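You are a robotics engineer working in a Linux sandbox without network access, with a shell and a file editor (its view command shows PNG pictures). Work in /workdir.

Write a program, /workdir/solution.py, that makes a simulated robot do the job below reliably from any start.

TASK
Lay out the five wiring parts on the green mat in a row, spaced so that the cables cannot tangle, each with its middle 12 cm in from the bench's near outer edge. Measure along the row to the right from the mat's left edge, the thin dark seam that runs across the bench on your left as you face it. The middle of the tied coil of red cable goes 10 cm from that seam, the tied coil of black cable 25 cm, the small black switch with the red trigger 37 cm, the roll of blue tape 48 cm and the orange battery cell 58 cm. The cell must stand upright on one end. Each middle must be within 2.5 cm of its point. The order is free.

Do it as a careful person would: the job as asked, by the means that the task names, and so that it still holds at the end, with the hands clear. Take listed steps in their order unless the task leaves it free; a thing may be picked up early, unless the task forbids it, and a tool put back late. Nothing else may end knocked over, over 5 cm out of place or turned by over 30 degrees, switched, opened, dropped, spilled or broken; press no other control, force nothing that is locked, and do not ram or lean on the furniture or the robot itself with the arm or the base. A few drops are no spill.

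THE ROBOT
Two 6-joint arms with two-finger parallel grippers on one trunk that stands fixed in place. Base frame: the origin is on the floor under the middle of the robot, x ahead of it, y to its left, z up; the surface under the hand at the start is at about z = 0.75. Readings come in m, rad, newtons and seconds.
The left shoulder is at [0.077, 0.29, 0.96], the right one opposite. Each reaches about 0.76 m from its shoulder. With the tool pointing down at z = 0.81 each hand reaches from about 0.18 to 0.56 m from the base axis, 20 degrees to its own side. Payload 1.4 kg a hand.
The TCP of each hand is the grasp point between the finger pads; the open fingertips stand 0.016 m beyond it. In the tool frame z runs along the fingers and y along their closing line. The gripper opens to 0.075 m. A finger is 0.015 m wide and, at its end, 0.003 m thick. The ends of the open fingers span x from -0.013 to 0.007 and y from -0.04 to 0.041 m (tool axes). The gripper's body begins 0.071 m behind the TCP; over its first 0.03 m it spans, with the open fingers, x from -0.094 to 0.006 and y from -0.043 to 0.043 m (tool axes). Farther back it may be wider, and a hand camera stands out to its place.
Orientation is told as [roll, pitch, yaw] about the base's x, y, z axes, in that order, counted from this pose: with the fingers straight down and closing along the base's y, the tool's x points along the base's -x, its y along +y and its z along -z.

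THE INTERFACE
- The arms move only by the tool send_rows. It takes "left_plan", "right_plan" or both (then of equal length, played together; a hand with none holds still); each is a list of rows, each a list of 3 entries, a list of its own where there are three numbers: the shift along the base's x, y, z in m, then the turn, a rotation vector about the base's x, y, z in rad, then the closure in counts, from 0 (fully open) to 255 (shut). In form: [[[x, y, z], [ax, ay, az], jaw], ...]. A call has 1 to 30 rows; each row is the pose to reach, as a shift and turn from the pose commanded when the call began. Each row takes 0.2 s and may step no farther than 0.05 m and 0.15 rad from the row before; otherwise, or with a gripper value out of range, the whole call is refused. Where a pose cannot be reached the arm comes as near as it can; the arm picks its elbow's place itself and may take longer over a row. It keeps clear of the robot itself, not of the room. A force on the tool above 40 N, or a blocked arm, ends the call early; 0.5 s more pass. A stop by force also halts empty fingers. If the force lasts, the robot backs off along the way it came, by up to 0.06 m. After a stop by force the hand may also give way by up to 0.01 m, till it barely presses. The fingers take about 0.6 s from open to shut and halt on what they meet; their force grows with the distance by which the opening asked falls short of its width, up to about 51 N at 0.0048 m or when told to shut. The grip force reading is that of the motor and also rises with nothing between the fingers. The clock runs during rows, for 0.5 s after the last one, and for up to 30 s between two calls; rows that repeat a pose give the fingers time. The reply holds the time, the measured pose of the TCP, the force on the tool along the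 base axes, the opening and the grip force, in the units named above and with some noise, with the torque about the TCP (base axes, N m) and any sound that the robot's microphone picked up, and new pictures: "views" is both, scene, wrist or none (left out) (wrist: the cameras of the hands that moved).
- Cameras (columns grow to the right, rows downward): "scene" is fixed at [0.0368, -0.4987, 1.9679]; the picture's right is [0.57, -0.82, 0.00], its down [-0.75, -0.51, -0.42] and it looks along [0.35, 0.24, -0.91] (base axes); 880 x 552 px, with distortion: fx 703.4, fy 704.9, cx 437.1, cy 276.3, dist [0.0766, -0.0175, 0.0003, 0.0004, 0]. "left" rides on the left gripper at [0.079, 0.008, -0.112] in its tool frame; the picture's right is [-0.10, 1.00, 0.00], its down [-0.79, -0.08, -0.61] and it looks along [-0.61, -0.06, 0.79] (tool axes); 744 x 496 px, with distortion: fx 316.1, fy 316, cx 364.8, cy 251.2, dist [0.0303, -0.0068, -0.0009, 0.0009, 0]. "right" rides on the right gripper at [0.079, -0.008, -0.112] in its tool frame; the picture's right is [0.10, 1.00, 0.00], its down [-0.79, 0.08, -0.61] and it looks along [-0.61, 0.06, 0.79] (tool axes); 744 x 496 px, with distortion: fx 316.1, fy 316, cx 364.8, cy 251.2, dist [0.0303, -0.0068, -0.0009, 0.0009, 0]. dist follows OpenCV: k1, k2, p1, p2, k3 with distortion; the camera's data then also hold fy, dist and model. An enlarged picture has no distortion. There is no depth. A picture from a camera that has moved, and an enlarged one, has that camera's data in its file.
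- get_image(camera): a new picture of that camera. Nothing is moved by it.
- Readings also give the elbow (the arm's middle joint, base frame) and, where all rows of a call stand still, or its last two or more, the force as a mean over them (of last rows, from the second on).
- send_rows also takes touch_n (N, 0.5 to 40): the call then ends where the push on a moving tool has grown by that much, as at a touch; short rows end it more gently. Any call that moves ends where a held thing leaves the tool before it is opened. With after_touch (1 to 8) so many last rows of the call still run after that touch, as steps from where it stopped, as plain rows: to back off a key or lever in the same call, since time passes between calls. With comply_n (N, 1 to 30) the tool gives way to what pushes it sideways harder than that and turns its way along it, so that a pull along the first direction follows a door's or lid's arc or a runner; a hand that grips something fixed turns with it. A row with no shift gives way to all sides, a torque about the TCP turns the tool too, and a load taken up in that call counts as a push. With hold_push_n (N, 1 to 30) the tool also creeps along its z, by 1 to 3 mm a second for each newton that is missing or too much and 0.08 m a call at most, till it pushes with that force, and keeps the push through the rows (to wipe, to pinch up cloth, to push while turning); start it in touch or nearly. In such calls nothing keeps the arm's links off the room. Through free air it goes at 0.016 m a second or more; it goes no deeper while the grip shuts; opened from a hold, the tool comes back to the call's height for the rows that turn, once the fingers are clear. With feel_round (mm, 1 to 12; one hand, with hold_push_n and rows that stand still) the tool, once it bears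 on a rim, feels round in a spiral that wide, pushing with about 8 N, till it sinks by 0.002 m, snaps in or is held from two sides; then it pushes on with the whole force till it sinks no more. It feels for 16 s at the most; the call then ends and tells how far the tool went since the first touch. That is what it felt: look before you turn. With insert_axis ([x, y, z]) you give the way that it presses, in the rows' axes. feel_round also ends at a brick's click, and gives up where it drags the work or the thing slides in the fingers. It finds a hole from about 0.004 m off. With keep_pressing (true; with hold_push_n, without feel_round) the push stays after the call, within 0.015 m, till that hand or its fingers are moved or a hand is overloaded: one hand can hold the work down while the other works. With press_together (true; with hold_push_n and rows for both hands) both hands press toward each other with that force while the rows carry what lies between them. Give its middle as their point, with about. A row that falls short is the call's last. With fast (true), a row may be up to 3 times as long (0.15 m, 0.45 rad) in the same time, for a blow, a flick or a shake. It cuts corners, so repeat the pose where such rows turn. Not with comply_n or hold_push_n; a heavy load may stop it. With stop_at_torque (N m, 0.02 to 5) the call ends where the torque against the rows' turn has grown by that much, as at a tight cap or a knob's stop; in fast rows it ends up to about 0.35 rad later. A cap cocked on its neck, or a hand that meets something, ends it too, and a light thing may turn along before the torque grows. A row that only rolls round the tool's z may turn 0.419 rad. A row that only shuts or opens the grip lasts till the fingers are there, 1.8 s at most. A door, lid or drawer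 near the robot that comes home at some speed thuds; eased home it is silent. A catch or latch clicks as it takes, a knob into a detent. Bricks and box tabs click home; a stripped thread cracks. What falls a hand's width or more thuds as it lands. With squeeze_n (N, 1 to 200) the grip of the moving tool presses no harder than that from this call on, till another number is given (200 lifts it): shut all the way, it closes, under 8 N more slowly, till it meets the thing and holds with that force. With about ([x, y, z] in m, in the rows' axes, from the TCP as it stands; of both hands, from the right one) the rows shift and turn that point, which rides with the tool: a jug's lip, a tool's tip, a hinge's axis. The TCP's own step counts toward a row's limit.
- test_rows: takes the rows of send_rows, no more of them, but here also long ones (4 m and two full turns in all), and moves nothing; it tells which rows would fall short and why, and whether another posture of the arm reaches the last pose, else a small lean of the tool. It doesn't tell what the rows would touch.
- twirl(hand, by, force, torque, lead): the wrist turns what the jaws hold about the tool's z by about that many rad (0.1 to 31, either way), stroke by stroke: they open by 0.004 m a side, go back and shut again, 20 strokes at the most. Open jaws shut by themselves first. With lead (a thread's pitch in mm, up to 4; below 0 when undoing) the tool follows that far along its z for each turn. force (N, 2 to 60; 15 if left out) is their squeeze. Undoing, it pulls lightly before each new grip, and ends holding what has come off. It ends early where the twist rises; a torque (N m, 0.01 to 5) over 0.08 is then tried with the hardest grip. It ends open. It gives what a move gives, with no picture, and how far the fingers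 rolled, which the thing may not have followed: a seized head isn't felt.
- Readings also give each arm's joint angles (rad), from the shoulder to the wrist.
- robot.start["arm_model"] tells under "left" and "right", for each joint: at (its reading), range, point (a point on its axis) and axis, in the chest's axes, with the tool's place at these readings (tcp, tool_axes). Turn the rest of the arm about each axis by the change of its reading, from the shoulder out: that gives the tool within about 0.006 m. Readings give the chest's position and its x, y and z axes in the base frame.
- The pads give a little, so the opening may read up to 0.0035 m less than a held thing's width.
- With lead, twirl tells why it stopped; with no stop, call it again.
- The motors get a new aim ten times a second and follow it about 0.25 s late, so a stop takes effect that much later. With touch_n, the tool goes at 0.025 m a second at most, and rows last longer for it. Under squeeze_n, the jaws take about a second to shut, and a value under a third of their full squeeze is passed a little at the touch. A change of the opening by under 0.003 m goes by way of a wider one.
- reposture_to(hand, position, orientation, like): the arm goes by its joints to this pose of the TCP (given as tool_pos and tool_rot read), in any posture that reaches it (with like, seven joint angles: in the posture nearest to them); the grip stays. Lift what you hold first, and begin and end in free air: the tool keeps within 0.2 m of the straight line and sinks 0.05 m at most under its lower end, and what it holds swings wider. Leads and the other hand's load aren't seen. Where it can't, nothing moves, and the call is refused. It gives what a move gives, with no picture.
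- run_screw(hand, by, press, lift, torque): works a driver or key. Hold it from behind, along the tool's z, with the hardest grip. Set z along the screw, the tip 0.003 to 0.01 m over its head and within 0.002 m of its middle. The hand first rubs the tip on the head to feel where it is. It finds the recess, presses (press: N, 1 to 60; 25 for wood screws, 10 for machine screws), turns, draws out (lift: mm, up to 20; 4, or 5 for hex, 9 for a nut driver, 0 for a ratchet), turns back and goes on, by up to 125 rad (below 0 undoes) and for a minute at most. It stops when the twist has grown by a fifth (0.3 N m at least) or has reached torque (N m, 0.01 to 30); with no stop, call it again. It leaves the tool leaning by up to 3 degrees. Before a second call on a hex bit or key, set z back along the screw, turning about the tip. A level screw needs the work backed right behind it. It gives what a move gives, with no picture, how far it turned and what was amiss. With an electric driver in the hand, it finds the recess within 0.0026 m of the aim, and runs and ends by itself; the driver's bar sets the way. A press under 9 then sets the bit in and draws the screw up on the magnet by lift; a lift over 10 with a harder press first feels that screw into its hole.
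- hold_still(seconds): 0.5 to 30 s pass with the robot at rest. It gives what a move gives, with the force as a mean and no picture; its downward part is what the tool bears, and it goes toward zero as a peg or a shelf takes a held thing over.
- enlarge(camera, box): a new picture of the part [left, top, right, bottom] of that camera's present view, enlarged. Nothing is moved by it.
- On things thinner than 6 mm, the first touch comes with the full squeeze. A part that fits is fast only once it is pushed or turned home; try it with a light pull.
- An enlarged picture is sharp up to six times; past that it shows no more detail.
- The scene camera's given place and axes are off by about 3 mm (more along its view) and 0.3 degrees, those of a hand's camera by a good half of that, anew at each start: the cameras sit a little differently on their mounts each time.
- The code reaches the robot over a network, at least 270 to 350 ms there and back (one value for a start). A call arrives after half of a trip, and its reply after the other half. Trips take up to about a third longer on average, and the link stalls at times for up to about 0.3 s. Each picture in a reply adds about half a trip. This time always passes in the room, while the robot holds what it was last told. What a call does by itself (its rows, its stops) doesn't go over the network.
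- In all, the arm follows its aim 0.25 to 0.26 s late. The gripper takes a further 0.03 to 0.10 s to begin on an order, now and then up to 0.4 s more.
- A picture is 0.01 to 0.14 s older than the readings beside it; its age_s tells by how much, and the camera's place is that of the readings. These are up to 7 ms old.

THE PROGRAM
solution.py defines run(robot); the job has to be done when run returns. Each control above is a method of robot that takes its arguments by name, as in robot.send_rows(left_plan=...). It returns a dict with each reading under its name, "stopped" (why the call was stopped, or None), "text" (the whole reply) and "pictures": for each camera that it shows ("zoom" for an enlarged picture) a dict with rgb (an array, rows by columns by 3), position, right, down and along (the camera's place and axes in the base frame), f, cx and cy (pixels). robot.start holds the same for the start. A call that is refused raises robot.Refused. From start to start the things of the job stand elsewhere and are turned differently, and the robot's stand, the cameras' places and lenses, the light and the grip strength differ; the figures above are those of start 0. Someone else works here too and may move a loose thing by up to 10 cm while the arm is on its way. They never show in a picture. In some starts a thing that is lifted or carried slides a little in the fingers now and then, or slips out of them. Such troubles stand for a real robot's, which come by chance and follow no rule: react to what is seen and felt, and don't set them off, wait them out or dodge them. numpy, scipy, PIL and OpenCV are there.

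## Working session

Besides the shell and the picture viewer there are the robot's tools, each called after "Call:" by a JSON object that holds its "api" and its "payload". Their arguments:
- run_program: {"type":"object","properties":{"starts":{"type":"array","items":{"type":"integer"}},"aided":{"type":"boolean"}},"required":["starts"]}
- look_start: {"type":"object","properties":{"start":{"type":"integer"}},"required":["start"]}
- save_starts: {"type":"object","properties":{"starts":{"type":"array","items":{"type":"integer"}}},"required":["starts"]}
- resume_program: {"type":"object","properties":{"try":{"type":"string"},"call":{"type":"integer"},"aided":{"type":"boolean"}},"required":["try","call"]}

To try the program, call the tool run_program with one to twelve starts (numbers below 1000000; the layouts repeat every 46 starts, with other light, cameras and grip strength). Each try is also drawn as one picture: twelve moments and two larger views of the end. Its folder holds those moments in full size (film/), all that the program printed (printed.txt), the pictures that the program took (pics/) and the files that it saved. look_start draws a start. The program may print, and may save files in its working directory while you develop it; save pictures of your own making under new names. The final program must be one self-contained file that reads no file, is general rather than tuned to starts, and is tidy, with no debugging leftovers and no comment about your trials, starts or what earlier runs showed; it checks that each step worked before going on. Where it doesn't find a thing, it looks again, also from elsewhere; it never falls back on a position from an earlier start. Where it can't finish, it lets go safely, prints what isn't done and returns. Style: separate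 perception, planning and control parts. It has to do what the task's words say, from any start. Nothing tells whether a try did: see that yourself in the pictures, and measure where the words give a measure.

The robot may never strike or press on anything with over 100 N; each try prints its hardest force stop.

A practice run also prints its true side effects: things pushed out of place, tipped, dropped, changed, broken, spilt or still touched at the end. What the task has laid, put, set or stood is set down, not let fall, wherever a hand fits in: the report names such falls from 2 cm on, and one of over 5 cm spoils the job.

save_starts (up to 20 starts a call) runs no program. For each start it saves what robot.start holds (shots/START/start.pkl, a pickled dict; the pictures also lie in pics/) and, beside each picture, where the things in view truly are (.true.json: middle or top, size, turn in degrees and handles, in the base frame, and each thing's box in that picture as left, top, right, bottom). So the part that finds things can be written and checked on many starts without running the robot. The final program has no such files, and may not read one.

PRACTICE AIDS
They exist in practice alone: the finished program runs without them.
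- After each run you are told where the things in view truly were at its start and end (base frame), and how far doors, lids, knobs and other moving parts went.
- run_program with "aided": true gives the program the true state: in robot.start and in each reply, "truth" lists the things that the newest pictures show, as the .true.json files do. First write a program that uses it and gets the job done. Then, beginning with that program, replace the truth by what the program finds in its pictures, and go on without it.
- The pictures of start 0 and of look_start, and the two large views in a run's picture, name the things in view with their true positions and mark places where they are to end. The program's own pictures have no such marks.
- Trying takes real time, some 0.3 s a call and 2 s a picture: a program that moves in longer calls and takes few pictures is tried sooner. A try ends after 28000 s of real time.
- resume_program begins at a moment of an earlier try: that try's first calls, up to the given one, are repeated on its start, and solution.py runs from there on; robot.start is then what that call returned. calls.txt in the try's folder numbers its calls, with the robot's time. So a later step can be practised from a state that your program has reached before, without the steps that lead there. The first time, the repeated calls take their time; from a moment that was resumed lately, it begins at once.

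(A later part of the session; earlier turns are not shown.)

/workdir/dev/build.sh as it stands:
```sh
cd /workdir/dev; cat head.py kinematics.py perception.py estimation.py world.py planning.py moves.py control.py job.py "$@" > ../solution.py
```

```bash
cd /workdir/dev; cat planning.py moves.py
```

```text
# ----------------------------------------------------------------------------
# Planning
# ----------------------------------------------------------------------------

# Boxes to keep out of, in bench coordinates: the shelf with what stands on it, and the tools at the back.
SHELF_FRONT = 0.365
FURNITURE = [np.array([(SHELF_FRONT, -2, 0.317), (2, 2, 1)]), np.array([(0.54, -2, -1), (2, 2, 0.15)])]
ABOVE = 0.033
# Heights for carrying, with their costs: for the flat parts, and for the one that topples.
LIFTS = {False: ((0.025, 0), (0.045, 0.4), (0.085, 3)), True: ((0.015, 0), (0.045, 1.5), (0.07, 3))}
PAD = np.array([-0.002, 0.0, 0.007])
# For a leaning grasp the lower fingertip comes down short of the wall, then goes a little past where the wall should be.
LEANING_OPENING, STANDOFF, NUDGE = 0.06, 0.011, 0.005
CAMERA_PLACE = np.array([0.079, 0.0, -0.112])
CLEAR_VIEW = np.array([-np.sin(0.28), 0.0, np.cos(0.28)])


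def box_distance(points, corners):
    outside = np.maximum(corners[0] - points, points - corners[1])
    return np.linalg.norm(np.maximum(outside, 0), axis=-1) + np.minimum(outside.max(-1), 0)


def line_of(start, end, count):
    """Poses along the straight way from one pose to another, both included."""
    shift, turn = pose_step(start, end)
    shares = np.linspace(0, 1, count)[:, None]
    return make_pose(start[:3, 3] + shares * shift, rotation(shares * turn) @ start[:3, :3])


class Room:
    """Tells what a hand can reach and how much room it has among the furniture and a layout of parts."""

    def __init__(self, world, layout):
        self.world, self.layout, self.calibration = world, layout, world.calibration
        self.to_bench = np.linalg.inv(self.calibration.bench)
        self.trees = {part: cKDTree(transform(pose, part.beads)) for part, pose in layout.items()}

    def reach(self, hand, poses):
        """How far inside its limits the arm is at these poses: 1 is ample, below 0 is out of reach."""
        joints, stretch = self.calibration.joints_for(hand, poses)
        limits = self.world.arms[hand].limits
        to_limit = np.minimum(joints - limits[:, 0], limits[:, 1] - joints).min(-1)
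        outward = np.linalg.norm(poses[..., :2, 3] - self.world.arms[hand].base[:2], axis=-1)
        return np.minimum.reduce([(to_limit - 0.06) / 0.25, (stretch - 0.005) / 0.03, (outward - 0.17) / 0.05,
                                  np.ones_like(stretch)])

    def furniture_gap(self, points):
        x, y, z = (local := transform(self.to_bench, points.reshape(-1, 3))).T
        cells = [(x - REAR_XS[0]) / REAR_CELL, (y - REAR_YS[0]) / REAR_CELL]
        beside = np.hypot(map_coordinates(self.world.clutter_distance, cells, order=0, mode="nearest"),
                          np.maximum(REAR_XS[0] - x, 0))
        gaps = [np.hypot(beside, np.maximum(z - CLUTTER_HEIGHT, 0))] + [box_distance(local, piece) for piece in FURNITURE]
        return np.minimum.reduce(gaps).reshape(points.shape[:-1])

    def gap(self, points, radii, without=None):
        """The least room, over the last axis, between balls and the furniture or the parts."""
        gaps = [self.furniture_gap(points)]
        for part, tree in self.trees.items():
            if part is not without:
                gaps.append(tree.query(points, distance_upper_bound=0.12)[0] - BEAD_RADIUS - 0.008 * part.topples)
        return (np.minimum.reduce(gaps) - radii).min(-1)

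    def hand_gap(self, hand, poses, opening, touching=None):
        """The room around the arm and its fingers; the fingers may touch one part, and come near the mat."""
        centres, radii = self.world.arms[hand].balls(poses)
        above_mat = (centres[..., 2] - radii).min(-1) - MAT_Z
        return np.minimum.reduce([above_mat, self.gap(centres, radii),
                                  self.gap(transform(poses, finger_points(opening)), 0, touching)])

    def approach_gap(self, hand, poses, opening, touching=None):
        """The room for coming straight down on these poses."""
        return np.minimum(self.hand_gap(hand, poses, opening, touching),
                          self.hand_gap(hand, shifted(poses, ABOVE * UP), opening, touching))

    def hover(self, hand, grasp):
        """A pose to look from: over the grasp, or lower and farther back where the shelf is in the way."""
        shifts = box((0, -0.025, -0.05, -0.08), (0,), (0.06, 0.05, 0.042, ABOVE))
        poses = shifted(grasp, shifts @ self.calibration.bench[:3, :3].T)
        gaps = np.minimum(self.hand_gap(hand, poses, FULL_OPENING), 0.024)
        return poses[np.argmax(gaps + shifts @ [0.08, 0, 0.1] + 0.03 * np.minimum(self.reach(hand, poses), 0))]

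    def row_costs(self, part, outcomes):
        """How much a part at these poses would crowd the others, where they are and where they are to go."""
        beads = transform(outcomes, part.beads)
        costs = crowding(self.gap(beads, BEAD_RADIUS, part))
        for other in PARTS:
            if other is not part:
                apart = np.linalg.norm((beads - self.world.point_of(other))[..., :2], axis=-1).min(-1)
                costs = costs + 0.3 * ramp(apart - other.radius, 0.05, 0.0)
                if other in self.layout and np.linalg.norm(self.layout[other][:3, 3] - self.world.point_of(other)) > 0.02:
                    costs = costs + 5 * ramp(self.trees[other].query(beads)[0].min(-1), 0.06, 0.02)
        return costs

    def before_shelf(self, hand, poses):
        """The poses, drawn back till the wrist could rise past the shelf."""
        centres, radii = self.world.arms[hand].balls(poses)
        local = transform(self.to_bench, centres)
        depth = np.where(local[..., 2] > poses[..., 2:3, 3] - MAT_Z + 0.09, local[..., 0] + radii, 0).max(-1)
        return shifted(poses, np.maximum(depth - SHELF_FRONT + 0.04, 0)[..., None] * -self.calibration.bench[:3, 0])

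    def travel(self, hand, start, end):
        """A way for the open hand: out from under the shelf, up, across by the joints, down and in. Gives (gap, way)."""
        best = (-np.inf, None)
        for height in MAT_Z + np.array([0.06, 0.09, 0.12, 0.16, 0.21]):
            ends = np.array([start, end])
            raised = shifted(ends, np.maximum(height - ends[:, 2:3, 3], 0) * UP)
            gates = self.before_shelf(hand, raised)
            across = self.calibration.true_pose(hand, np.linspace(*self.calibration.joints_for(hand, gates)[0], 16))
            across[:, 2, 3] = np.maximum(across[:, 2, 3], np.linspace(*gates[:, 2, 3], 16))
            across = np.concatenate([gates[:1], self.before_shelf(hand, across[1:-1]), gates[1:]])
            way = np.concatenate([self.lead_out(hand, start, gates[0]), across, self.lead_out(hand, end, gates[1])[::-1]])
            gaps = np.minimum(self.hand_gap(hand, way, FULL_OPENING), 0.035) + 0.03 * np.minimum(self.reach(hand, way), 0)
            if gaps.min() + gaps.mean() > best[0] + 0.002:
                best = (gaps.min() + gaps.mean(), gaps.min() - min(gaps[0], 0), way)
            if gaps[6:-6].min() > 0.034:
                break
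        return best[1:]

    def lead_out(self, hand, pose, gate):
        """Poses from a low one to a higher one farther back, rising as early as the shelf allows."""
        rise = (gate[2, 3] - pose[2, 3]) * UP
        leads = np.array([np.concatenate([line_of(pose, shifted(pose, share * rise), 2),
                                          line_of(shifted(pose, share * rise), shifted(gate, (share - 1) * rise), 5)[1:]])
                          for share in (1, 0.6, 0.3, 0)])
        gaps = np.minimum(self.hand_gap(hand, leads[:, 1:], FULL_OPENING).min(1), 0.03)
        return leads[np.argmax(gaps)]

    def look_pose(self, hand, target, tilt=0.2, roll=0.0, swing=0.0, distance=0.3):
        """A pose with the target in the clear part of the hand's camera, as like the wished one as there is room for."""
        offsets = box(np.arange(-0.6, 0.61, 0.15), (-0.8, -0.4, 0, 0.4, 0.8), (-0.3, 0, 0.3))
        offsets = np.vstack([np.c_[offsets, np.full(len(offsets), farther)] for farther in (0, -0.05, 0.06, 0.12)])
        outward = target - self.world.arms[hand].base
        axes = tool_axes(heading_of(outward) + swing + offsets[:, 2], tilt + offsets[:, 0],
                         roll + offsets[:, 1])
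        in_tool = CAMERA_PLACE + (distance + offsets[:, 3:]) * CLEAR_VIEW
        poses = make_pose(target - np.einsum("nab,nb->na", axes, in_tool), axes)
        costs = np.abs(offsets) @ [1, 0.6, 1, 4]
        usable = (self.reach(hand, poses) > 0.3) & (poses[:, 2, 3] > MAT_Z + 0.3 * distance)
        for index in np.flatnonzero(usable)[np.argsort(costs[usable])]:
            if self.hand_gap(hand, poses[index], FULL_OPENING) > 0.035:
                return poses[index]
        return None


@dataclass
class Move:
    """One hand's plan to bring a part elsewhere: tool poses for taking, carrying and leaving it."""
    part: Part
    hand: str
    leaning: bool
    entry: np.ndarray
    grasp: np.ndarray
    way: np.ndarray
    release: np.ndarray
    outcome: np.ndarray
    cost: float


def crowding(gap):
    """The cost of having little room; endless where there is none."""
    return np.where(gap > 0.002, np.maximum(0.02 / np.maximum(gap, 0.002) - 1, 0), np.inf)


def straining(reach):
    """The cost of being near the arm's limits; endless beyond them."""
    return np.where(reach > 0, (1 - reach) ** 2, np.inf)


def grip_places(part, pose):
    """Where the pads can meet a part: points, level closing directions and how much less good each is."""
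    centre, angles = pose[:3, 3], np.linspace(0, 2 * np.pi, 24, endpoint=False)
    if part.wall:
        points, normals = ellipse(*part.wall, angles)
        costs = 25 * (np.linalg.norm(points, axis=1) - part.wall[1])
        points, normals = transform(pose, points), normals @ pose[:3, :3].T
    elif part.topples and not is_lying(pose):
        normals = ellipse(1, 1, angles[:12])[1]
        points, costs = np.tile(centre + 0.013 * UP, (12, 1)), np.zeros(12)
    else:
        points, normals, costs = (centre + 0.012 * part.topples * pose[:3, 2])[None], pose[None, :3, 1], np.zeros(1)
    return points, normals, costs


def upright_grasps(part, pose):
    """Tool poses that hold a part with the fingers closing level, and their costs."""
    points, normals, costs = grip_places(part, pose)
    place, flip, tilt = box(range(len(points)), (-90, 90), range(-50, 51, 5 if len(points) == 1 else 10)).T
    place, flip, tilt = place.astype(int), np.radians(flip), np.radians(tilt)
    axes = tool_axes(heading_of(normals[place]) + flip, tilt, 0.0)
    poses = make_pose(points[place] - axes @ PAD, axes)
    lowest = transform(poses, finger_points(0.0))[..., 2].min(-1)
    return shifted(poses, np.maximum(MAT_Z + 0.004 - lowest, 0)[:, None] * UP), costs[place] + 1.5 * tilt ** 2


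def leaning_grasps(part, pose):
    """Tool poses that lean across a ring's wall, with the outer fingertip at its foot. These reach farther."""
    points, normals, costs = grip_places(part, pose)
    place, flip, tilt, lean = box(range(len(points)), (-90, 90), (-20, -10, 0, 10, 20), range(20, 51, 2)).T
    place, (flip, tilt, lean) = place.astype(int), np.radians([flip, tilt, lean])
    points, normals = points[place], normals[place]
    axes = rotation(np.cross(UP, normals) * lean[:, None]) @ tool_axes(heading_of(normals) + flip, tilt, 0.0)
    climb_across = part.grip_width * np.tan(lean)
    tip_height = 0.003 + 0.007 * np.abs(np.sin(tilt)) + climb_across / 2
    tips = points * [1, 1, 0] + (MAT_Z + tip_height[:, None]) * UP
    depth = part.height - 0.003 - climb_across
    costs = costs[place] + 3 * tilt ** 2 + np.where(depth > 0.005, 1.5 + 3 * ramp(depth, 0.02, 0.005), np.inf)
    return make_pose(tips - axes[:, :, 2] * FINGERTIP, axes), costs


def widened(grasps, part, opening, retreat=0.0):
    """Leaning grasps with the fingers open and the lower fingertip where it was, or that far back from the wall."""
    upward = grasps[..., :3, 1] * np.sign(grasps[..., 2:3, 1])
    level = upward * [1, 1, 0]
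    held_width = part.grip_width / np.linalg.norm(level, axis=-1, keepdims=True)
    return shifted(grasps, upward * (opening - held_width) / 2 - retreat * unit(level))


def plan_way(room, part, hand, grasp, release):
    """The cheapest way to carry a part, low and around the others if there is room: (cost, tool poses)."""
    held = transform(np.linalg.inv(grasp) @ room.layout[part], part.beads)
    aside = unit(np.cross(UP, release[:3, 3] - grasp[:3, 3]))
    shares = np.linspace(0, 1, 25)
    bow = np.clip(np.minimum(shares, 1 - shares) * 3.5, 0, 1)[:, None]
    options = [(lift_cost + 5 * abs(detour), lift, detour) for lift, lift_cost in LIFTS[part.topples]
               for detour in (0, -0.04, 0.04, -0.08, 0.08, -0.13, 0.13, -0.19, 0.19)]
    best = (np.inf, None)
    for cost, lift, detour in sorted(options):
        if cost + 0.3 >= best[0]:
            break
        way = shifted(line_of(grasp, release, len(shares)), lift * UP + bow * detour * aside)
        beads = transform(way, held)
        over_bench = transform(room.to_bench, way[:, :3, 3])[:, 0] + 0.1 * (bow[:, 0] < 1)
        if beads[..., 2].min() < MAT_Z + BEAD_RADIUS + 0.008 or over_bench.min() < 0.05:
            continue
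        cost += 0.5 * straining(room.reach(hand, way).min() + 0.05)
        if cost < best[0]:
            gaps = np.minimum(room.hand_gap(hand, way, part.grip_width, part), room.gap(beads, BEAD_RADIUS, part))
            cost += crowding(gaps.min() + 0.004 * (gaps.min() > 0.004))
        if cost < best[0]:
            best = (cost, way)
    return best


def turned_at(place, axes=np.eye(3), spread=np.pi):
    """Poses at one place that differ by turns about the vertical, up to spread either way."""
    return make_pose(place, rotation(np.arange(-spread, spread, np.pi / 12)[:, None] * UP) @ axes)


def plan_to_point(room, part, hand, near=None):
    """A carry of a part to its point, or None. A fallen cell is stood on its top end only as a last resort."""
    pose, outcomes = room.layout[part], turned_at(room.world.point_of(part))
    move = plan_carry(room, part, hand, outcomes, near)
    if move is None and is_lying(pose):
        reversed_pose = pose @ np.diag([1.0, -1, -1, 1])
        move = plan_carry(Room(room.world, {**room.layout, part: reversed_pose}), part, hand, outcomes, near)
        if move:
            move.cost += 15
    return move


def plan_carry(room, part, hand, outcomes, near=None):
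    """The best way to pick a part up and set it down in one of these poses, or None; near favours one grasp."""
    moves = [search_carries(room, part, hand, outcomes, near, leaning=False)]
    if part.wall and (moves[0] is None or moves[0].cost > 2.5):
        moves.append(search_carries(room, part, hand, outcomes, near, leaning=True))
    return min(filter(None, moves), key=lambda move: move.cost, default=None)


def search_carries(room, part, hand, outcomes, near, leaning):
    """Go through grasps and outcomes, the most promising first, till no better pair can come."""
    pose, opening = room.layout[part], LEANING_OPENING if leaning else part.opening
    grasps, costs = (leaning_grasps if leaning else upright_grasps)(part, pose)
    if near is not None:
        costs = costs + 0.25 * np.linalg.norm(grasps[:, :3, :3] - near[:3, :3], axis=(1, 2))
    costs = costs + straining(room.reach(hand, widened(grasps, part, 0.03, -NUDGE) if leaning else grasps))
    grasps, costs = grasps[costs < np.inf], costs[costs < np.inf]
    if not len(grasps):
        return None
    entries = widened(grasps, part, opening, STANDOFF) if leaning else grasps
    releases = outcomes[None] @ np.linalg.inv(pose) @ grasps[:, None]
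    turns = np.linalg.norm(releases[..., :3, :3] - grasps[:, None, :3, :3], axis=(2, 3))
    pair_costs = straining(room.reach(hand, releases)) + 0.12 * turns ** 2 + room.row_costs(part, outcomes)
    shortlist = np.argsort(costs + pair_costs.min(1))[:120]
    costs[np.setdiff1d(np.arange(len(costs)), shortlist)] = np.inf
    costs[shortlist] += crowding(room.approach_gap(hand, entries[shortlist], opening, part if leaning else None))
    best = None
    for index in np.argsort(costs + pair_costs.min(1))[:14]:
        totals = costs[index] + pair_costs[index]
        if totals.min() >= (best.cost - 0.3 if best else np.inf):
            break
        totals = totals + crowding(room.approach_gap(hand, releases[index], part.opening, part))
        for choice in np.argsort(totals)[:3]:
            if totals[choice] >= (best.cost - 0.3 if best else np.inf):
                break
            cost, way = plan_way(room, part, hand, grasps[index], releases[index, choice])
            if totals[choice] + cost < (best.cost if best else np.inf):
                best = Move(part, hand, leaning, entries[index], grasps[index], way, releases[index, choice],
                            outcomes[choice], totals[choice] + cost)
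    return best


def plan_aside(room, part, hand, waiting):
    """A move of a part to a free place from which it, or another waiting part, can go to its point; or None."""
    world, start = room.world, room.layout[part][:3, 3]
    grid = box(np.arange(0.06, 0.31, 0.04), np.arange(-0.8, 0.0, 0.04), (start[2] - MAT_Z,))
    places = transform(world.calibration.bench, grid)
    home = world.nearest_base(world.point_of(part))
    costs = 2 * np.linalg.norm(places - start, axis=1)
    costs += 2 * crowding(room.gap(places[:, None], part.radius + 0.01, part))
    for base in (world.arms[hand].base, home):
        costs += 10 * np.maximum(np.linalg.norm((places - base)[:, :2], axis=1) - 0.45, 0)
    for other in set(PARTS) - {part}:
        apart = np.linalg.norm(places - world.point_of(other), axis=1) - part.radius - other.radius
        costs += 3 * ramp(apart, 0.04, -0.01)
    costs[np.linalg.norm(places - start, axis=1) < 0.05] = np.inf
    for index in np.argsort(costs)[:min(6, np.isfinite(costs).sum())]:
        outcomes = turned_at(places[index])
        if is_lying(room.layout[part]):
            outcomes = turned_at(places[index], part_axes(heading_of(home - places[index]), True), np.pi / 3)
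        move = plan_carry(room, part, hand, outcomes)
        if move is None:
            continue
        after = Room(world, {**room.layout, part: move.outcome})
        if any(plan_to_point(after, other, name) for other in waiting for name in HANDS):
            move.cost += costs[index]
            return move
    return None


def choose_move(room, waiting, setbacks):
    """The next move: a part to its point if that is easy, else what makes that possible; None if there is none."""
    def burden(move):
        return move.cost + 0.7 * setbacks[move.part] + 0.8 * move.part.topples

    def options(planner, parts):
        return [move for part in parts for hand in HANDS if (move := planner(part, hand))]

    moves = options(lambda part, hand: plan_to_point(room, part, hand), waiting)
    if not any(move.cost < 7 for move in moves):
        for move in options(lambda part, hand: plan_aside(room, part, hand, waiting), waiting):
            move.cost += 4
            moves.append(move)
    if not moves:
        moves = options(lambda part, hand: plan_aside(room, part, hand, waiting), set(room.layout) - set(waiting))
    return min(moves, key=burden, default=None)


def replan(room, move, to_point):
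    """The same kind of move from what is known now, with a like grasp if that still suits; or None."""
    if to_point:
        return plan_to_point(room, move.part, move.hand, move.grasp)
    outcomes = turned_at(move.outcome[:3, 3], move.outcome[:3, :3], np.pi / 6)
    return plan_carry(room, move.part, move.hand, outcomes, move.grasp)
```

```bash
cd /workdir/dev; cat control.py job.py dbg.py res.py e12.py
```

```text
# ----------------------------------------------------------------------------
# Control
# ----------------------------------------------------------------------------


class Driver:
    """Moves the hands to true poses, through the calibration."""

    def __init__(self, robot, world):
        self.robot, self.world, self.reading = robot, world, robot.start
        self.openings = dict.fromkeys(HANDS, FULL_OPENING)

    def pose(self, hand):
        return self.world.calibration.true_pose(hand, read_joints(self.reading, hand))

    def width(self, hand):
        return self.reading[f"{hand}_grip_width"]

    def send(self, hand, steps, **options):
        """Play (shift, turn) steps; gives why they were stopped, or None."""
        jaw = int(round(255 * (1 - self.openings[hand] / FULL_OPENING)))
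        rows = [[shift.tolist(), turn.tolist(), jaw] for shift, turn in steps]
        try:
            self.reading = self.robot.send_rows(**{f"{hand}_plan": rows}, views="none", **options)
        except self.robot.Refused as refusal:
            return f"refused: {refusal}"
        return self.reading["stopped"]

    def follow(self, hand, way, pace=0.04, **options):
        """Go through true poses at pace metres a row, easing in and out; gives why it was stopped, or None."""
        arm = self.world.arms[hand]
        here = arm.forward(read_joints(self.reading, hand))
        way = np.concatenate([here[None], arm.forward(self.world.calibration.joints_for(hand, np.asarray(way))[0])])
        legs = [pose_step(a, b) for a, b in zip(way, way[1:])]
        times = np.cumsum([0] + [max(np.linalg.norm(shift) / pace, np.linalg.norm(turn) / min(0.13, 5 * pace), 1e-6)
                                 for shift, turn in legs])
        speeds = np.ones(int(np.ceil(times[-1])) + (times[-1] > 1))
        speeds[[0, -1]] = 0.5
        poses = []
        for time in np.cumsum(speeds) / speeds.sum() * times[-1]:
            leg = min(np.searchsorted(times, time), len(legs)) - 1
            share = (time - times[leg]) / (times[leg + 1] - times[leg])
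            poses.append(make_pose(way[leg, :3, 3] + share * legs[leg][0],
                                   rotation(share * legs[leg][1]) @ way[leg, :3, :3]))
        for first in range(0, len(poses), 30):
            stopped = self.send(hand, [pose_step(here, pose) for pose in poses[first:first + 30]], **options)
            if stopped:
                return stopped
            here = poses[min(first + 30, len(poses)) - 1]
        return None

    def settle(self, hand, pose, across, upright):
        """Correct, in free air, what the soft joints leave between the hand and a pose, to within these distances."""
        for _ in range(3):
            shift, turn = pose_step(self.pose(hand), pose)
            height_right = abs(shift[2]) < upright
            if height_right and np.linalg.norm(shift[:2]) < across and np.linalg.norm(turn) < 0.035:
                break
            stopped = self.follow(hand, [shifted(pose, -shift[2] * height_right * UP)], 0.015)
            if stopped:
                return stopped
        return None

    def lower(self, hand, pose):
        """Go gently down to a pose, or till the hand bears on something; gives the height that is left."""
        for _ in range(4):
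            shift = pose[:3, 3] - self.pose(hand)[:3, 3]
            sink = -shift[2] if shift[2] < -0.0025 else 0.0
            if not sink and np.linalg.norm(shift[:2]) < 0.0025:
                break
            stopped = self.follow(hand, [shifted(pose, (-shift[2] - sink) * UP)], 0.008, touch_n=16)
            if sink and self.pose(hand)[2, 3] - pose[2, 3] > sink - 0.001:
                if not stopped:
                    self.send(hand, [(sink * UP, np.zeros(3))])
                break
        return self.pose(hand)[2, 3] - pose[2, 3]

    def press_down(self, hand, force):
        """Sink till the tool, or what it holds, bears on something with this force."""
        return self.send(hand, [(np.zeros(3), np.zeros(3))] * 7, hold_push_n=force, insert_axis=[0, 0, -1])

    def grip(self, hand, opening, **options):
        self.openings[hand] = opening
        return self.send(hand, [(np.zeros(3), np.zeros(3))] * 2, **options)

    def snap(self, camera):
        """A (reading, camera) pair with a new picture."""
        return {**self.reading, **self.robot.get_image(camera=camera)}, camera


# ----------------------------------------------------------------------------
# The job
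# ----------------------------------------------------------------------------

# Survey views as (x, y, tilt, roll, swing, distance). Varied wrist postures bring out the joints' errors.
SURVEY = {
    "left": [(0.5, 0.55, 0.15, 0, 0, 0.38), (0.5, 0.52, 0.3, -0.7, 0, 0.33), (0.45, 0.15, 0.1, 1.3, 0, 0.33),
             (0.62, 0.08, 0.65, 0, 0, 0.36), (0.42, 0.0, 0.1, 0, 0, 0.36), (0.45, 0.1, 0.2, -1.3, 0.3, 0.33)],
    "right": [(0.42, -0.28, 0.1, 0, 0, 0.36), (0.45, -0.15, 0.1, -1.3, 0, 0.33), (0.62, -0.08, 0.65, 0, 0, 0.36),
              (0.42, 0.0, 0.1, 0, 0, 0.36), (0.45, -0.15, 0.2, 1.3, -0.3, 0.33)]}
SECOND_SURVEY = {
    "left": [(0.45, 0.45, 0.0, 0.5, 0, 0.3), (0.55, 0.65, 0.3, 0, 0, 0.32), (0.6, 0.45, 0.5, 0, 0, 0.3),
             (0.55, 0.22, 0.3, 0.4, 0, 0.3), (0.7, 0.05, 0.8, 0, 0, 0.36), (0.33, 0.12, 0, -0.4, 0, 0.3)],
    "right": [(0.35, -0.42, 0, 0.4, 0, 0.3), (0.55, -0.35, 0.3, 0, 0, 0.3), (0.7, -0.15, 0.8, 0, 0, 0.36),
              (0.52, -0.08, 0.3, -0.4, 0, 0.3), (0.33, -0.12, 0, 0.4, 0, 0.3)]}
NEAREST_EDGE = 0.24
SQUEEZE = 28
MOST_MOVES = 26
MOST_SETBACKS = 11


class Job:
    """Surveys the bench, then moves one part after another, checking each step."""

    def __init__(self, robot):
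        self.world = World(robot.start)
        self.driver = Driver(robot, self.world)
        self.views = [(robot.start, hand) for hand in HANDS]
        self.parked = set()
        self.setbacks = dict.fromkeys(PARTS, 0)

    def room(self):
        return Room(self.world, self.world.layout())

    def go(self, hand, pose):
        """Bring the open hand to a pose, with the other one out of the way; tells whether it got there."""
        for other in set(HANDS) - {hand}:
            self.park(other)
        self.parked.discard(hand)
        return self.travel(hand, pose)

    def travel(self, hand, pose):
        """If something stops the arm, it draws back from there and doesn't go on."""
        gap, way = self.room().travel(hand, self.driver.pose(hand), pose)
        if gap < 0:
            return False
        self.driver.openings[hand] = FULL_OPENING
        if not self.driver.follow(hand, way):
            return True
        self.driver.follow(hand, [shifted(self.driver.pose(hand), [-0.06, 0, 0.01])], 0.02)
        return False

    def park(self, hand):
        side = 1 if hand == "left" else -1
        if hand not in self.parked and self.travel(hand, make_pose([0.2, side * 0.5, 1.0], tool_axes(side * 0.8, 0.0, 0.0))):
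            self.parked.add(hand)

    def withdraw(self, hand):
        """Take the fingers straight up from between the parts, then open them and go where the camera sees well."""
        pose = self.driver.pose(hand)
        hover = self.room().hover(hand, pose)
        above = shifted(pose, (hover[2, 3] - pose[2, 3]) * UP if np.allclose(hover[:2], pose[:2]) else ABOVE * UP)
        self.driver.follow(hand, [above], 0.015)
        self.driver.settle(hand, above, 0.01, 0.008)
        self.driver.openings[hand] = FULL_OPENING
        self.driver.follow(hand, [hover, hover], 0.02)

    def look(self, camera):
        return self.world.update(*self.driver.snap(camera))

    def survey(self):
        """Calibrate and find the bench and the parts, with a second round of views if need be."""
        self.world.calibration["bench"][0] = NEAREST_EDGE
        for stations in (SURVEY, SECOND_SURVEY):
            for hand in HANDS:
                for x, y, *wish in stations[hand]:
                    pose = self.room().look_pose(hand, np.array([x, y, MAT_Z]), *wish)
                    if pose is not None and self.go(hand, pose):
                        self.views.append(self.driver.snap(hand))
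            self.park(HANDS[-1])
            self.views.append(self.driver.snap("scene"))
            self.world.survey(self.views)
            if self.world.bench_found and len(self.world.rests) == len(PARTS):
                break
        return self.world.bench_found

    def hands_by_distance(self, place):
        """The hands, the nearer first; one that is at work already counts as nearer."""
        return sorted(HANDS, key=lambda hand: np.linalg.norm(place[:2] - self.world.arms[hand].base[:2]) +
                      0.12 * (hand in self.parked))

    def look_at(self, hand, place, *wish):
        pose = self.room().look_pose(hand, place, *wish)
        return self.look(hand) if pose is not None and self.go(hand, pose) else set()

    def find(self, part):
        """Look for a part where it should be, from several sides, and then all over the mat."""
        if part in self.world.rests:
            place = self.world.pose_of(part)[:3, 3]
            first, second = self.hands_by_distance(place)
            for hand, *wish in ((first, 0.15, 0, 0, 0.27), (first, 0.4, 0.6, 0, 0.34), (second, 0.4, 0, 0, 0.34)):
                if part in self.look_at(hand, place, *wish):
                    return True
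            self.world.rests.pop(part, None)
        for hand in HANDS:
            for x, y, *wish in SECOND_SURVEY[hand]:
                if part in self.look_at(hand, np.array([x, y, MAT_Z]), *wish):
                    return True
        return False

    def tell_cell_ends(self):
        """Look along a fallen cell till one of its ends shows, so that it can be stood the right way up."""
        for hand, tilt in ((0, 0.45), (0, 0.75), (1, 0.6)):
            rest = self.world.rests.get(CELL)
            if rest is None or not rest.lying or rest.ends_told:
                return
            place = self.world.pose_of(CELL)[:3, 3]
            hand = self.hands_by_distance(place)[hand]
            self.look_at(hand, place, tilt, 0, wrap(rest.yaw - heading_of(place - self.world.arms[hand].base), np.pi), 0.22)

    def approach(self, move):
        """Hover over the grasp and look; gives the move as planned from that last look, or None."""
        to_point = np.linalg.norm(move.outcome[:3, 3] - self.world.point_of(move.part)) < 0.001
        looked_aside = False
        for _ in range(4):
            if not self.go(move.hand, self.room().hover(move.hand, move.entry)):
                return None
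            if move.part not in self.look(move.hand) and not looked_aside:
                looked_aside = True
                move = self.find(move.part) and replan(self.room(), move, to_point)
                if not move:
                    return None
                continue
            before, move = move, replan(self.room(), move, to_point)
            if move is None:
                return None
            shift, turn = pose_step(before.grasp, move.grasp)
            if np.linalg.norm(shift) < 0.02 and np.linalg.norm(turn) < 0.45:
                return move
        return None

    def descend(self, move):
        """Lower the fingers to the grasp; tells whether they got there without meeting anything."""
        driver, hand = self.driver, move.hand
        driver.openings[hand] = LEANING_OPENING if move.leaning else move.part.opening
        above = shifted(move.entry, ABOVE * UP)
        if driver.follow(hand, [above], 0.012) or driver.settle(hand, above, 0.003, 0.008):
            return False
        return driver.lower(hand, move.entry) < 0.007 and (not move.leaning or self.straddle(move))

    def straddle(self, move):
        """Slide the lower fingertip up to the ring's wall, then bring the upper one down inside it."""
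        driver, hand, part = self.driver, move.hand, move.part
        if driver.follow(hand, [widened(move.grasp, part, LEANING_OPENING, -NUDGE)], 0.008):
            return False
        driver.openings[hand] = part.grip_width / np.linalg.norm(move.grasp[:2, 1]) + 0.008
        if driver.follow(hand, [widened(move.grasp, part, driver.openings[hand], -NUDGE)], 0.008):
            return False
        return not driver.press_down(hand, 2)

    def holds(self, move):
        return -0.008 < self.driver.width(move.hand) - move.part.grip_width < 0.016

    def carry(self, move):
        """Grip, lift, carry and set down; tells whether the part stayed in the fingers."""
        driver, hand = self.driver, move.hand
        driver.grip(hand, 0.0, squeeze_n=SQUEEZE)
        if not self.holds(move):
            return False
        offset = np.linalg.inv(move.grasp) @ driver.pose(hand)
        way, release = move.way @ offset, move.release @ offset
        legs = (lambda: driver.follow(hand, way[:1], 0.012), lambda: driver.settle(hand, way[0], 0.01, 0.005),
                lambda: driver.follow(hand, way, 0.02 if move.part.topples else 0.03),
                lambda: driver.settle(hand, way[-1], 0.004, 0.01))
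        for leg in legs:
            if leg() or not self.holds(move):
                self.world.expect(move.part, driver.pose(hand) @ np.linalg.inv(move.release) @ move.outcome)
                if self.holds(move):
                    self.set_down(hand, release[2, 3])
                return False
        self.set_down(hand, release[2, 3])
        self.world.expect(move.part, move.outcome)
        return True

    def set_down(self, hand, height):
        """Lower the hand till what it holds bears on the mat; height is where that should happen."""
        pose = self.driver.pose(hand)
        self.driver.follow(hand, [shifted(pose, (height - pose[2, 3]) * UP)], 0.008, touch_n=16)
        self.driver.press_down(hand, 2)

    def perform(self, planned):
        """Carry out one move and look at what came of it."""
        part = planned.part
        move = self.approach(planned)
        done = False
        if move:
            done = self.descend(move) and self.carry(move)
            self.driver.grip(move.hand, part.opening)
            self.withdraw(move.hand)
            if part not in self.look(move.hand):
                self.find(part)
        self.setbacks[part] += 1 if done else 2

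    def waiting(self):
        """The parts that are not yet near enough to their points; each try at a part makes this more lenient."""
        return [part for part in PARTS if self.world.miss(part) > min(0.011 + 0.002 * self.setbacks[part], 0.019)]

    def inspect(self):
        """Look at every part once more, and at the bench with both hands away."""
        shown = set()
        for part in sorted(self.world.rests, key=lambda part: part.from_seam, reverse="left" in self.parked):
            if part not in shown and part in self.world.rests:
                place = self.world.pose_of(part)[:3, 3]
                shown |= self.look_at(self.hands_by_distance(place)[0], place, 0.1, 0, 0, 0.3)
                if part not in shown:
                    self.find(part)
        for hand in HANDS:
            self.park(hand)
        self.look("scene")

    def lay_out(self):
        inspected = False
        for _ in range(MOST_MOVES):
            self.tell_cell_ends()
            waiting = [part for part in self.waiting() if part in self.world.rests and self.setbacks[part] < MOST_SETBACKS]
            move = choose_move(self.room(), waiting, self.setbacks) if waiting else None
            if move:
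                self.perform(move)
                inspected = False
            elif inspected:
                return
            else:
                for part in set(PARTS) - set(self.world.rests):
                    self.find(part)
                self.inspect()
                inspected = True

    def finish(self):
        """Take both hands away and say how things stand."""
        for hand in HANDS:
            self.park(hand)
        if not self.world.bench_found:
            print("Not done: the bench's edge and the place of the seam were not found.")
            return
        undone = [part.name for part in PARTS if self.world.miss(part) > 0.022]
        print(f"Not done: {', '.join(undone)}." if undone else "All five parts are at their points.")


def run(robot):
    job = Job(robot)
    if job.survey():
        job.lay_out()
    job.finish()
import pickle as _pk
_LOG=[]; _T={}
def note(*a):
    with np.printoptions(precision=3,suppress=True,linewidth=200), open('note.txt','a') as f: print(*a,file=f)
def _things(s):
    for t in s.get('truth') or []:
        n={'trigger switch':SWITCH,'lithium cell':CELL,'masking tape':TAPE}.get(t['name'])
        if t['name']=='tied cable hank': n=RED if t['size'][0]>0.12 else BLACK
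        if n: _T[n]=(np.array(t['centre']),t['yaw'],t.get('tilt'))
        if 'mat' in t['name']: _T['bench']=np.array([t['top'][0]-.25,t['top'][1]+.581])
    return _T
_send=Driver.send
def _dsend(self,hand,steps,**o):
    p0=read_pose(self.reading,hand); r=_send(self,hand,steps,**o); p1=read_pose(self.reading,hand); d,w=pose_step(p0,p1); R=self.reading
    note('   send',hand[0],len(steps),'d',(steps[-1][0]*1000).round(),'err',((d-steps[-1][0])*1000).round(1),'deg',np.degrees(Rotation.from_matrix(rotation(w)@rotation(steps[-1][1]).T).magnitude()).round(1),'at',self.pose(hand)[:3,3],'F',R[hand+'_contact_force'],'w',R[hand+'_grip_width'],R[hand+'_grasp_force'],' '.join(o),(r or '').replace('stopped in row','STOP').replace('the force on the tool','F')[:70])
    return r
Driver.send=_dsend
_snap=Driver.snap
def _dsnap(self,camera):
    v=_snap(self,camera); _LOG.append(v); _things(v[0]); return v
Driver.snap=_dsnap
def report(world):
    note('EST bench',world.calibration['bench'],_T.get('bench'),world.bench_found)
    for p in PARTS:
        if p in world.rests: note('   ',p.name,world.pose_of(p)[:3,3],round(np.degrees(world.rests[p].yaw)),world.rests[p].lying,'| true',*_T.get(p,()))
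def save_log(): _pk.dump(_LOG,open('log.pkl','wb'))

def _wrap(name,show):
    f=getattr(Job,name)
    def g(self,*a,**k):
        r=f(self,*a,**k); show(self,a,r); return r
    setattr(Job,name,g)
def _d(m): return None if m is None else '%s %s %s cost %.1f tilt %.0f lean %.0f lift %.0f grasp %s to %s'%(m.part.name,m.hand,'LEAN'*m.leaning,m.cost,np.degrees(np.arccos(min(1,-m.grasp[2,2]))),np.degrees(np.arcsin(m.grasp[2,1])),(m.way[0][2,3]-m.grasp[2,3])*1000,m.grasp[:3,3].round(3),m.outcome[:2,3].round(3))
_wrap('survey',lambda s,a,r:(report(s.world),note('views',len(s.views))))
_wrap('look',lambda s,a,r:note('  look',a[0],' '.join('%s%s'%(p.name[:3],(s.world.pose_of(p)[:2,3]*1000).round().astype(int))+('L' if s.world.rests[p].lying else '')+('' if p not in _T else 'e%s'%((s.world.pose_of(p)[:2,3]-_T[p][0][:2])*1000).round().astype(int)) for p in PARTS if p in r),'#%d'%(len(_LOG)-1)))
_wrap('approach',lambda s,a,r:note('APPROACHED',_d(r)))
_wrap('descend',lambda s,a,r:note('DESCEND',r,((s.driver.pose(a[0].hand)-a[0].grasp)[:3,3]*1000).round(1)))
_wrap('carry',lambda s,a,r:note('CARRY',r))
_wrap('find',lambda s,a,r:note('FIND',a[0].name,r))
_wrap('perform',lambda s,a,r:note('PERFORMED',a[0].part.name,'miss %.3f'%s.world.miss(a[0].part)))
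_wrap('finish',lambda s,a,r:(report(s.world),save_log()))
_cm=choose_move
def choose_move(*a):
    import time; t=time.process_time(); m=_cm(*a); note('CHOSE',_d(m),'%.1fs'%(time.process_time()-t)); return m
_ji=Job.__init__
def _init(self,robot):
    _ji(self,robot); _LOG.extend(self.views); _things(robot.start)
Job.__init__=_init


def resumed_job(robot,name,n=14):
    V=_pk.load(open(f'/workdir/runs/{name}/log.pkl','rb'))
    V=[v for v in V if v[0]['t']<=robot.start['t']]
    job=Job.__new__(Job); job.world=World(V[0][0]); job.driver=Driver(robot,job.world); job.views=V[:n]
    job.parked=set(); job.setbacks=dict.fromkeys(PARTS,0)
    job.world.calibration["bench"][0]=NEAREST_EDGE
    job.world.survey(V[:n])
    for v in V[n:]: job.world.update(*v)
    _LOG.extend(V)
    for v in V: _things(v[0])
    report(job.world)
    return job

def run(robot):
    name={'a':'014_start7','b':'014_start16'}['a' if abs(robot.start['t']-202.1)<0.5 else 'b']
    job=resumed_job(robot,name)
    job.parked=set(h for h in HANDS if job.driver.pose(h)[0,3]<0.22)
    g=Driver.grip
    def grip(self,hand,opening,**o):
        r=g(self,hand,opening,**o); self.snap(hand); return r
    Driver.grip=grip
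    job.lay_out(); job.finish()
```

```bash
cd /workdir/dev; sh build.sh dbg.py res.py e12.py; python3 -c "exec(open('../solution.py').read()); print('ok')"; ls ../runs; sed -n 95,106p ../runs/014_start7/calls.txt | cut -c1-150
```

```text
ok
002_start1
003_start0
004_start18
004_start5
005_start0
005_start13
005_start2
005_start8
006_start0
007_start16
007_start7
008_start4
009_start4
010_start4
011_start4
012_start4
013_start4
014_start10
014_start11
014_start16
014_start17
014_start19
014_start7
015_start7
016_start16
017_start7
018_start16
95 194.7 s send_rows
96 196.6 s send_rows
97 198.5 s send_rows
98 200.1 s send_rows
99 201.7 s send_rows
100 202.1 s get_image
101 207.1 s send_rows
102 207.5 s get_image
103 210.4 s send_rows
104 212.8 s send_rows
105 214.2 s send_rows
106 215.7 s send_rows
```

Call:
{"api": "resume_program", "payload": {"try": "014_start7", "call": 100, "aided": true}}

```text
start 7: the program ran to its end; ended at 350 s after 75 calls; force stops 0; side effects: none; picture: runs/019_start7/film.png
truly, at the start (base frame, m): trigger switch middle [0.368, -0.141, 0.759], turned 13.0 degrees; yellow line second back mat top [0.55, -0.266, 0.75], turned 90.0 degrees; lithium cell middle [0.364, -0.081, 0.782], turned -91.0 degrees; tied cable hank middle [0.511, 0.279, 0.765], turned 90.0 degrees; tied cable hank middle [0.746, 0.045, 0.765], turned 90.0 degrees; masking tape middle [0.587, -0.007, 0.76], turned 29.0 degrees; switch trigger middle [0.399, -0.13, 0.759], slid to -0.0 (shut 0.0, open 0.007)
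truly, at the end (base frame, m): trigger switch middle [0.426, -0.05, 0.759], turned -1.0 degrees; yellow line second back mat top [0.55, -0.266, 0.75], turned 90.0 degrees; lithium cell middle [0.42, -0.262, 0.782], turned -91.0 degrees; tied cable hank middle [0.423, 0.21, 0.765], turned 87.0 degrees; tied cable hank middle [0.423, 0.059, 0.765], turned 48.0 degrees; masking tape middle [0.418, -0.169, 0.76], turned 34.0 degrees; green harness wire middle [0.435, 0.505, 0.752]
truly, parts that move: switch trigger slides from 0 (shut) to 7 (open) mm: -0 at the start, -0 to -0 on the way, -0 at the end
All five parts are at their points.
```

Call:
{"api": "resume_program", "payload": {"try": "014_start16", "call": 102, "aided": true}}

```text
start 16: the program ran to its end; ended at 333 s after 66 calls; force stops 0; side effects: none; picture: runs/020_start16/film.png
truly, at the start (base frame, m): trigger switch middle [0.528, -0.042, 0.759], turned 172.0 degrees; yellow line second back mat top [0.6, -0.216, 0.75], turned 90.0 degrees; lithium cell middle [0.585, 0.098, 0.782], turned 95.0 degrees; tied cable hank middle [0.589, 0.348, 0.765], turned 90.0 degrees; tied cable hank middle [0.758, 0.126, 0.765], turned 90.0 degrees; masking tape middle [0.702, -0.115, 0.76], turned -125.0 degrees; switch trigger middle [0.495, -0.04, 0.759], slid to -0.0 (shut 0.0, open 0.007)
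truly, at the end (base frame, m): trigger switch middle [0.473, -0.009, 0.759], turned 149.0 degrees; yellow line second back mat top [0.6, -0.216, 0.75], turned 90.0 degrees; lithium cell middle [0.466, -0.211, 0.782], turned 97.0 degrees; tied cable hank middle [0.477, 0.264, 0.765], turned 93.0 degrees; tied cable hank middle [0.48, 0.112, 0.765], turned 46.0 degrees; masking tape middle [0.474, -0.111, 0.76], turned -145.0 degrees; green harness wire middle [0.485, 0.555, 0.752]
truly, parts that move: switch trigger slides from 0 (shut) to 7 (open) mm: -0 at the start, -0 to -0 on the way, -0 at the end
All five parts are at their points.
```

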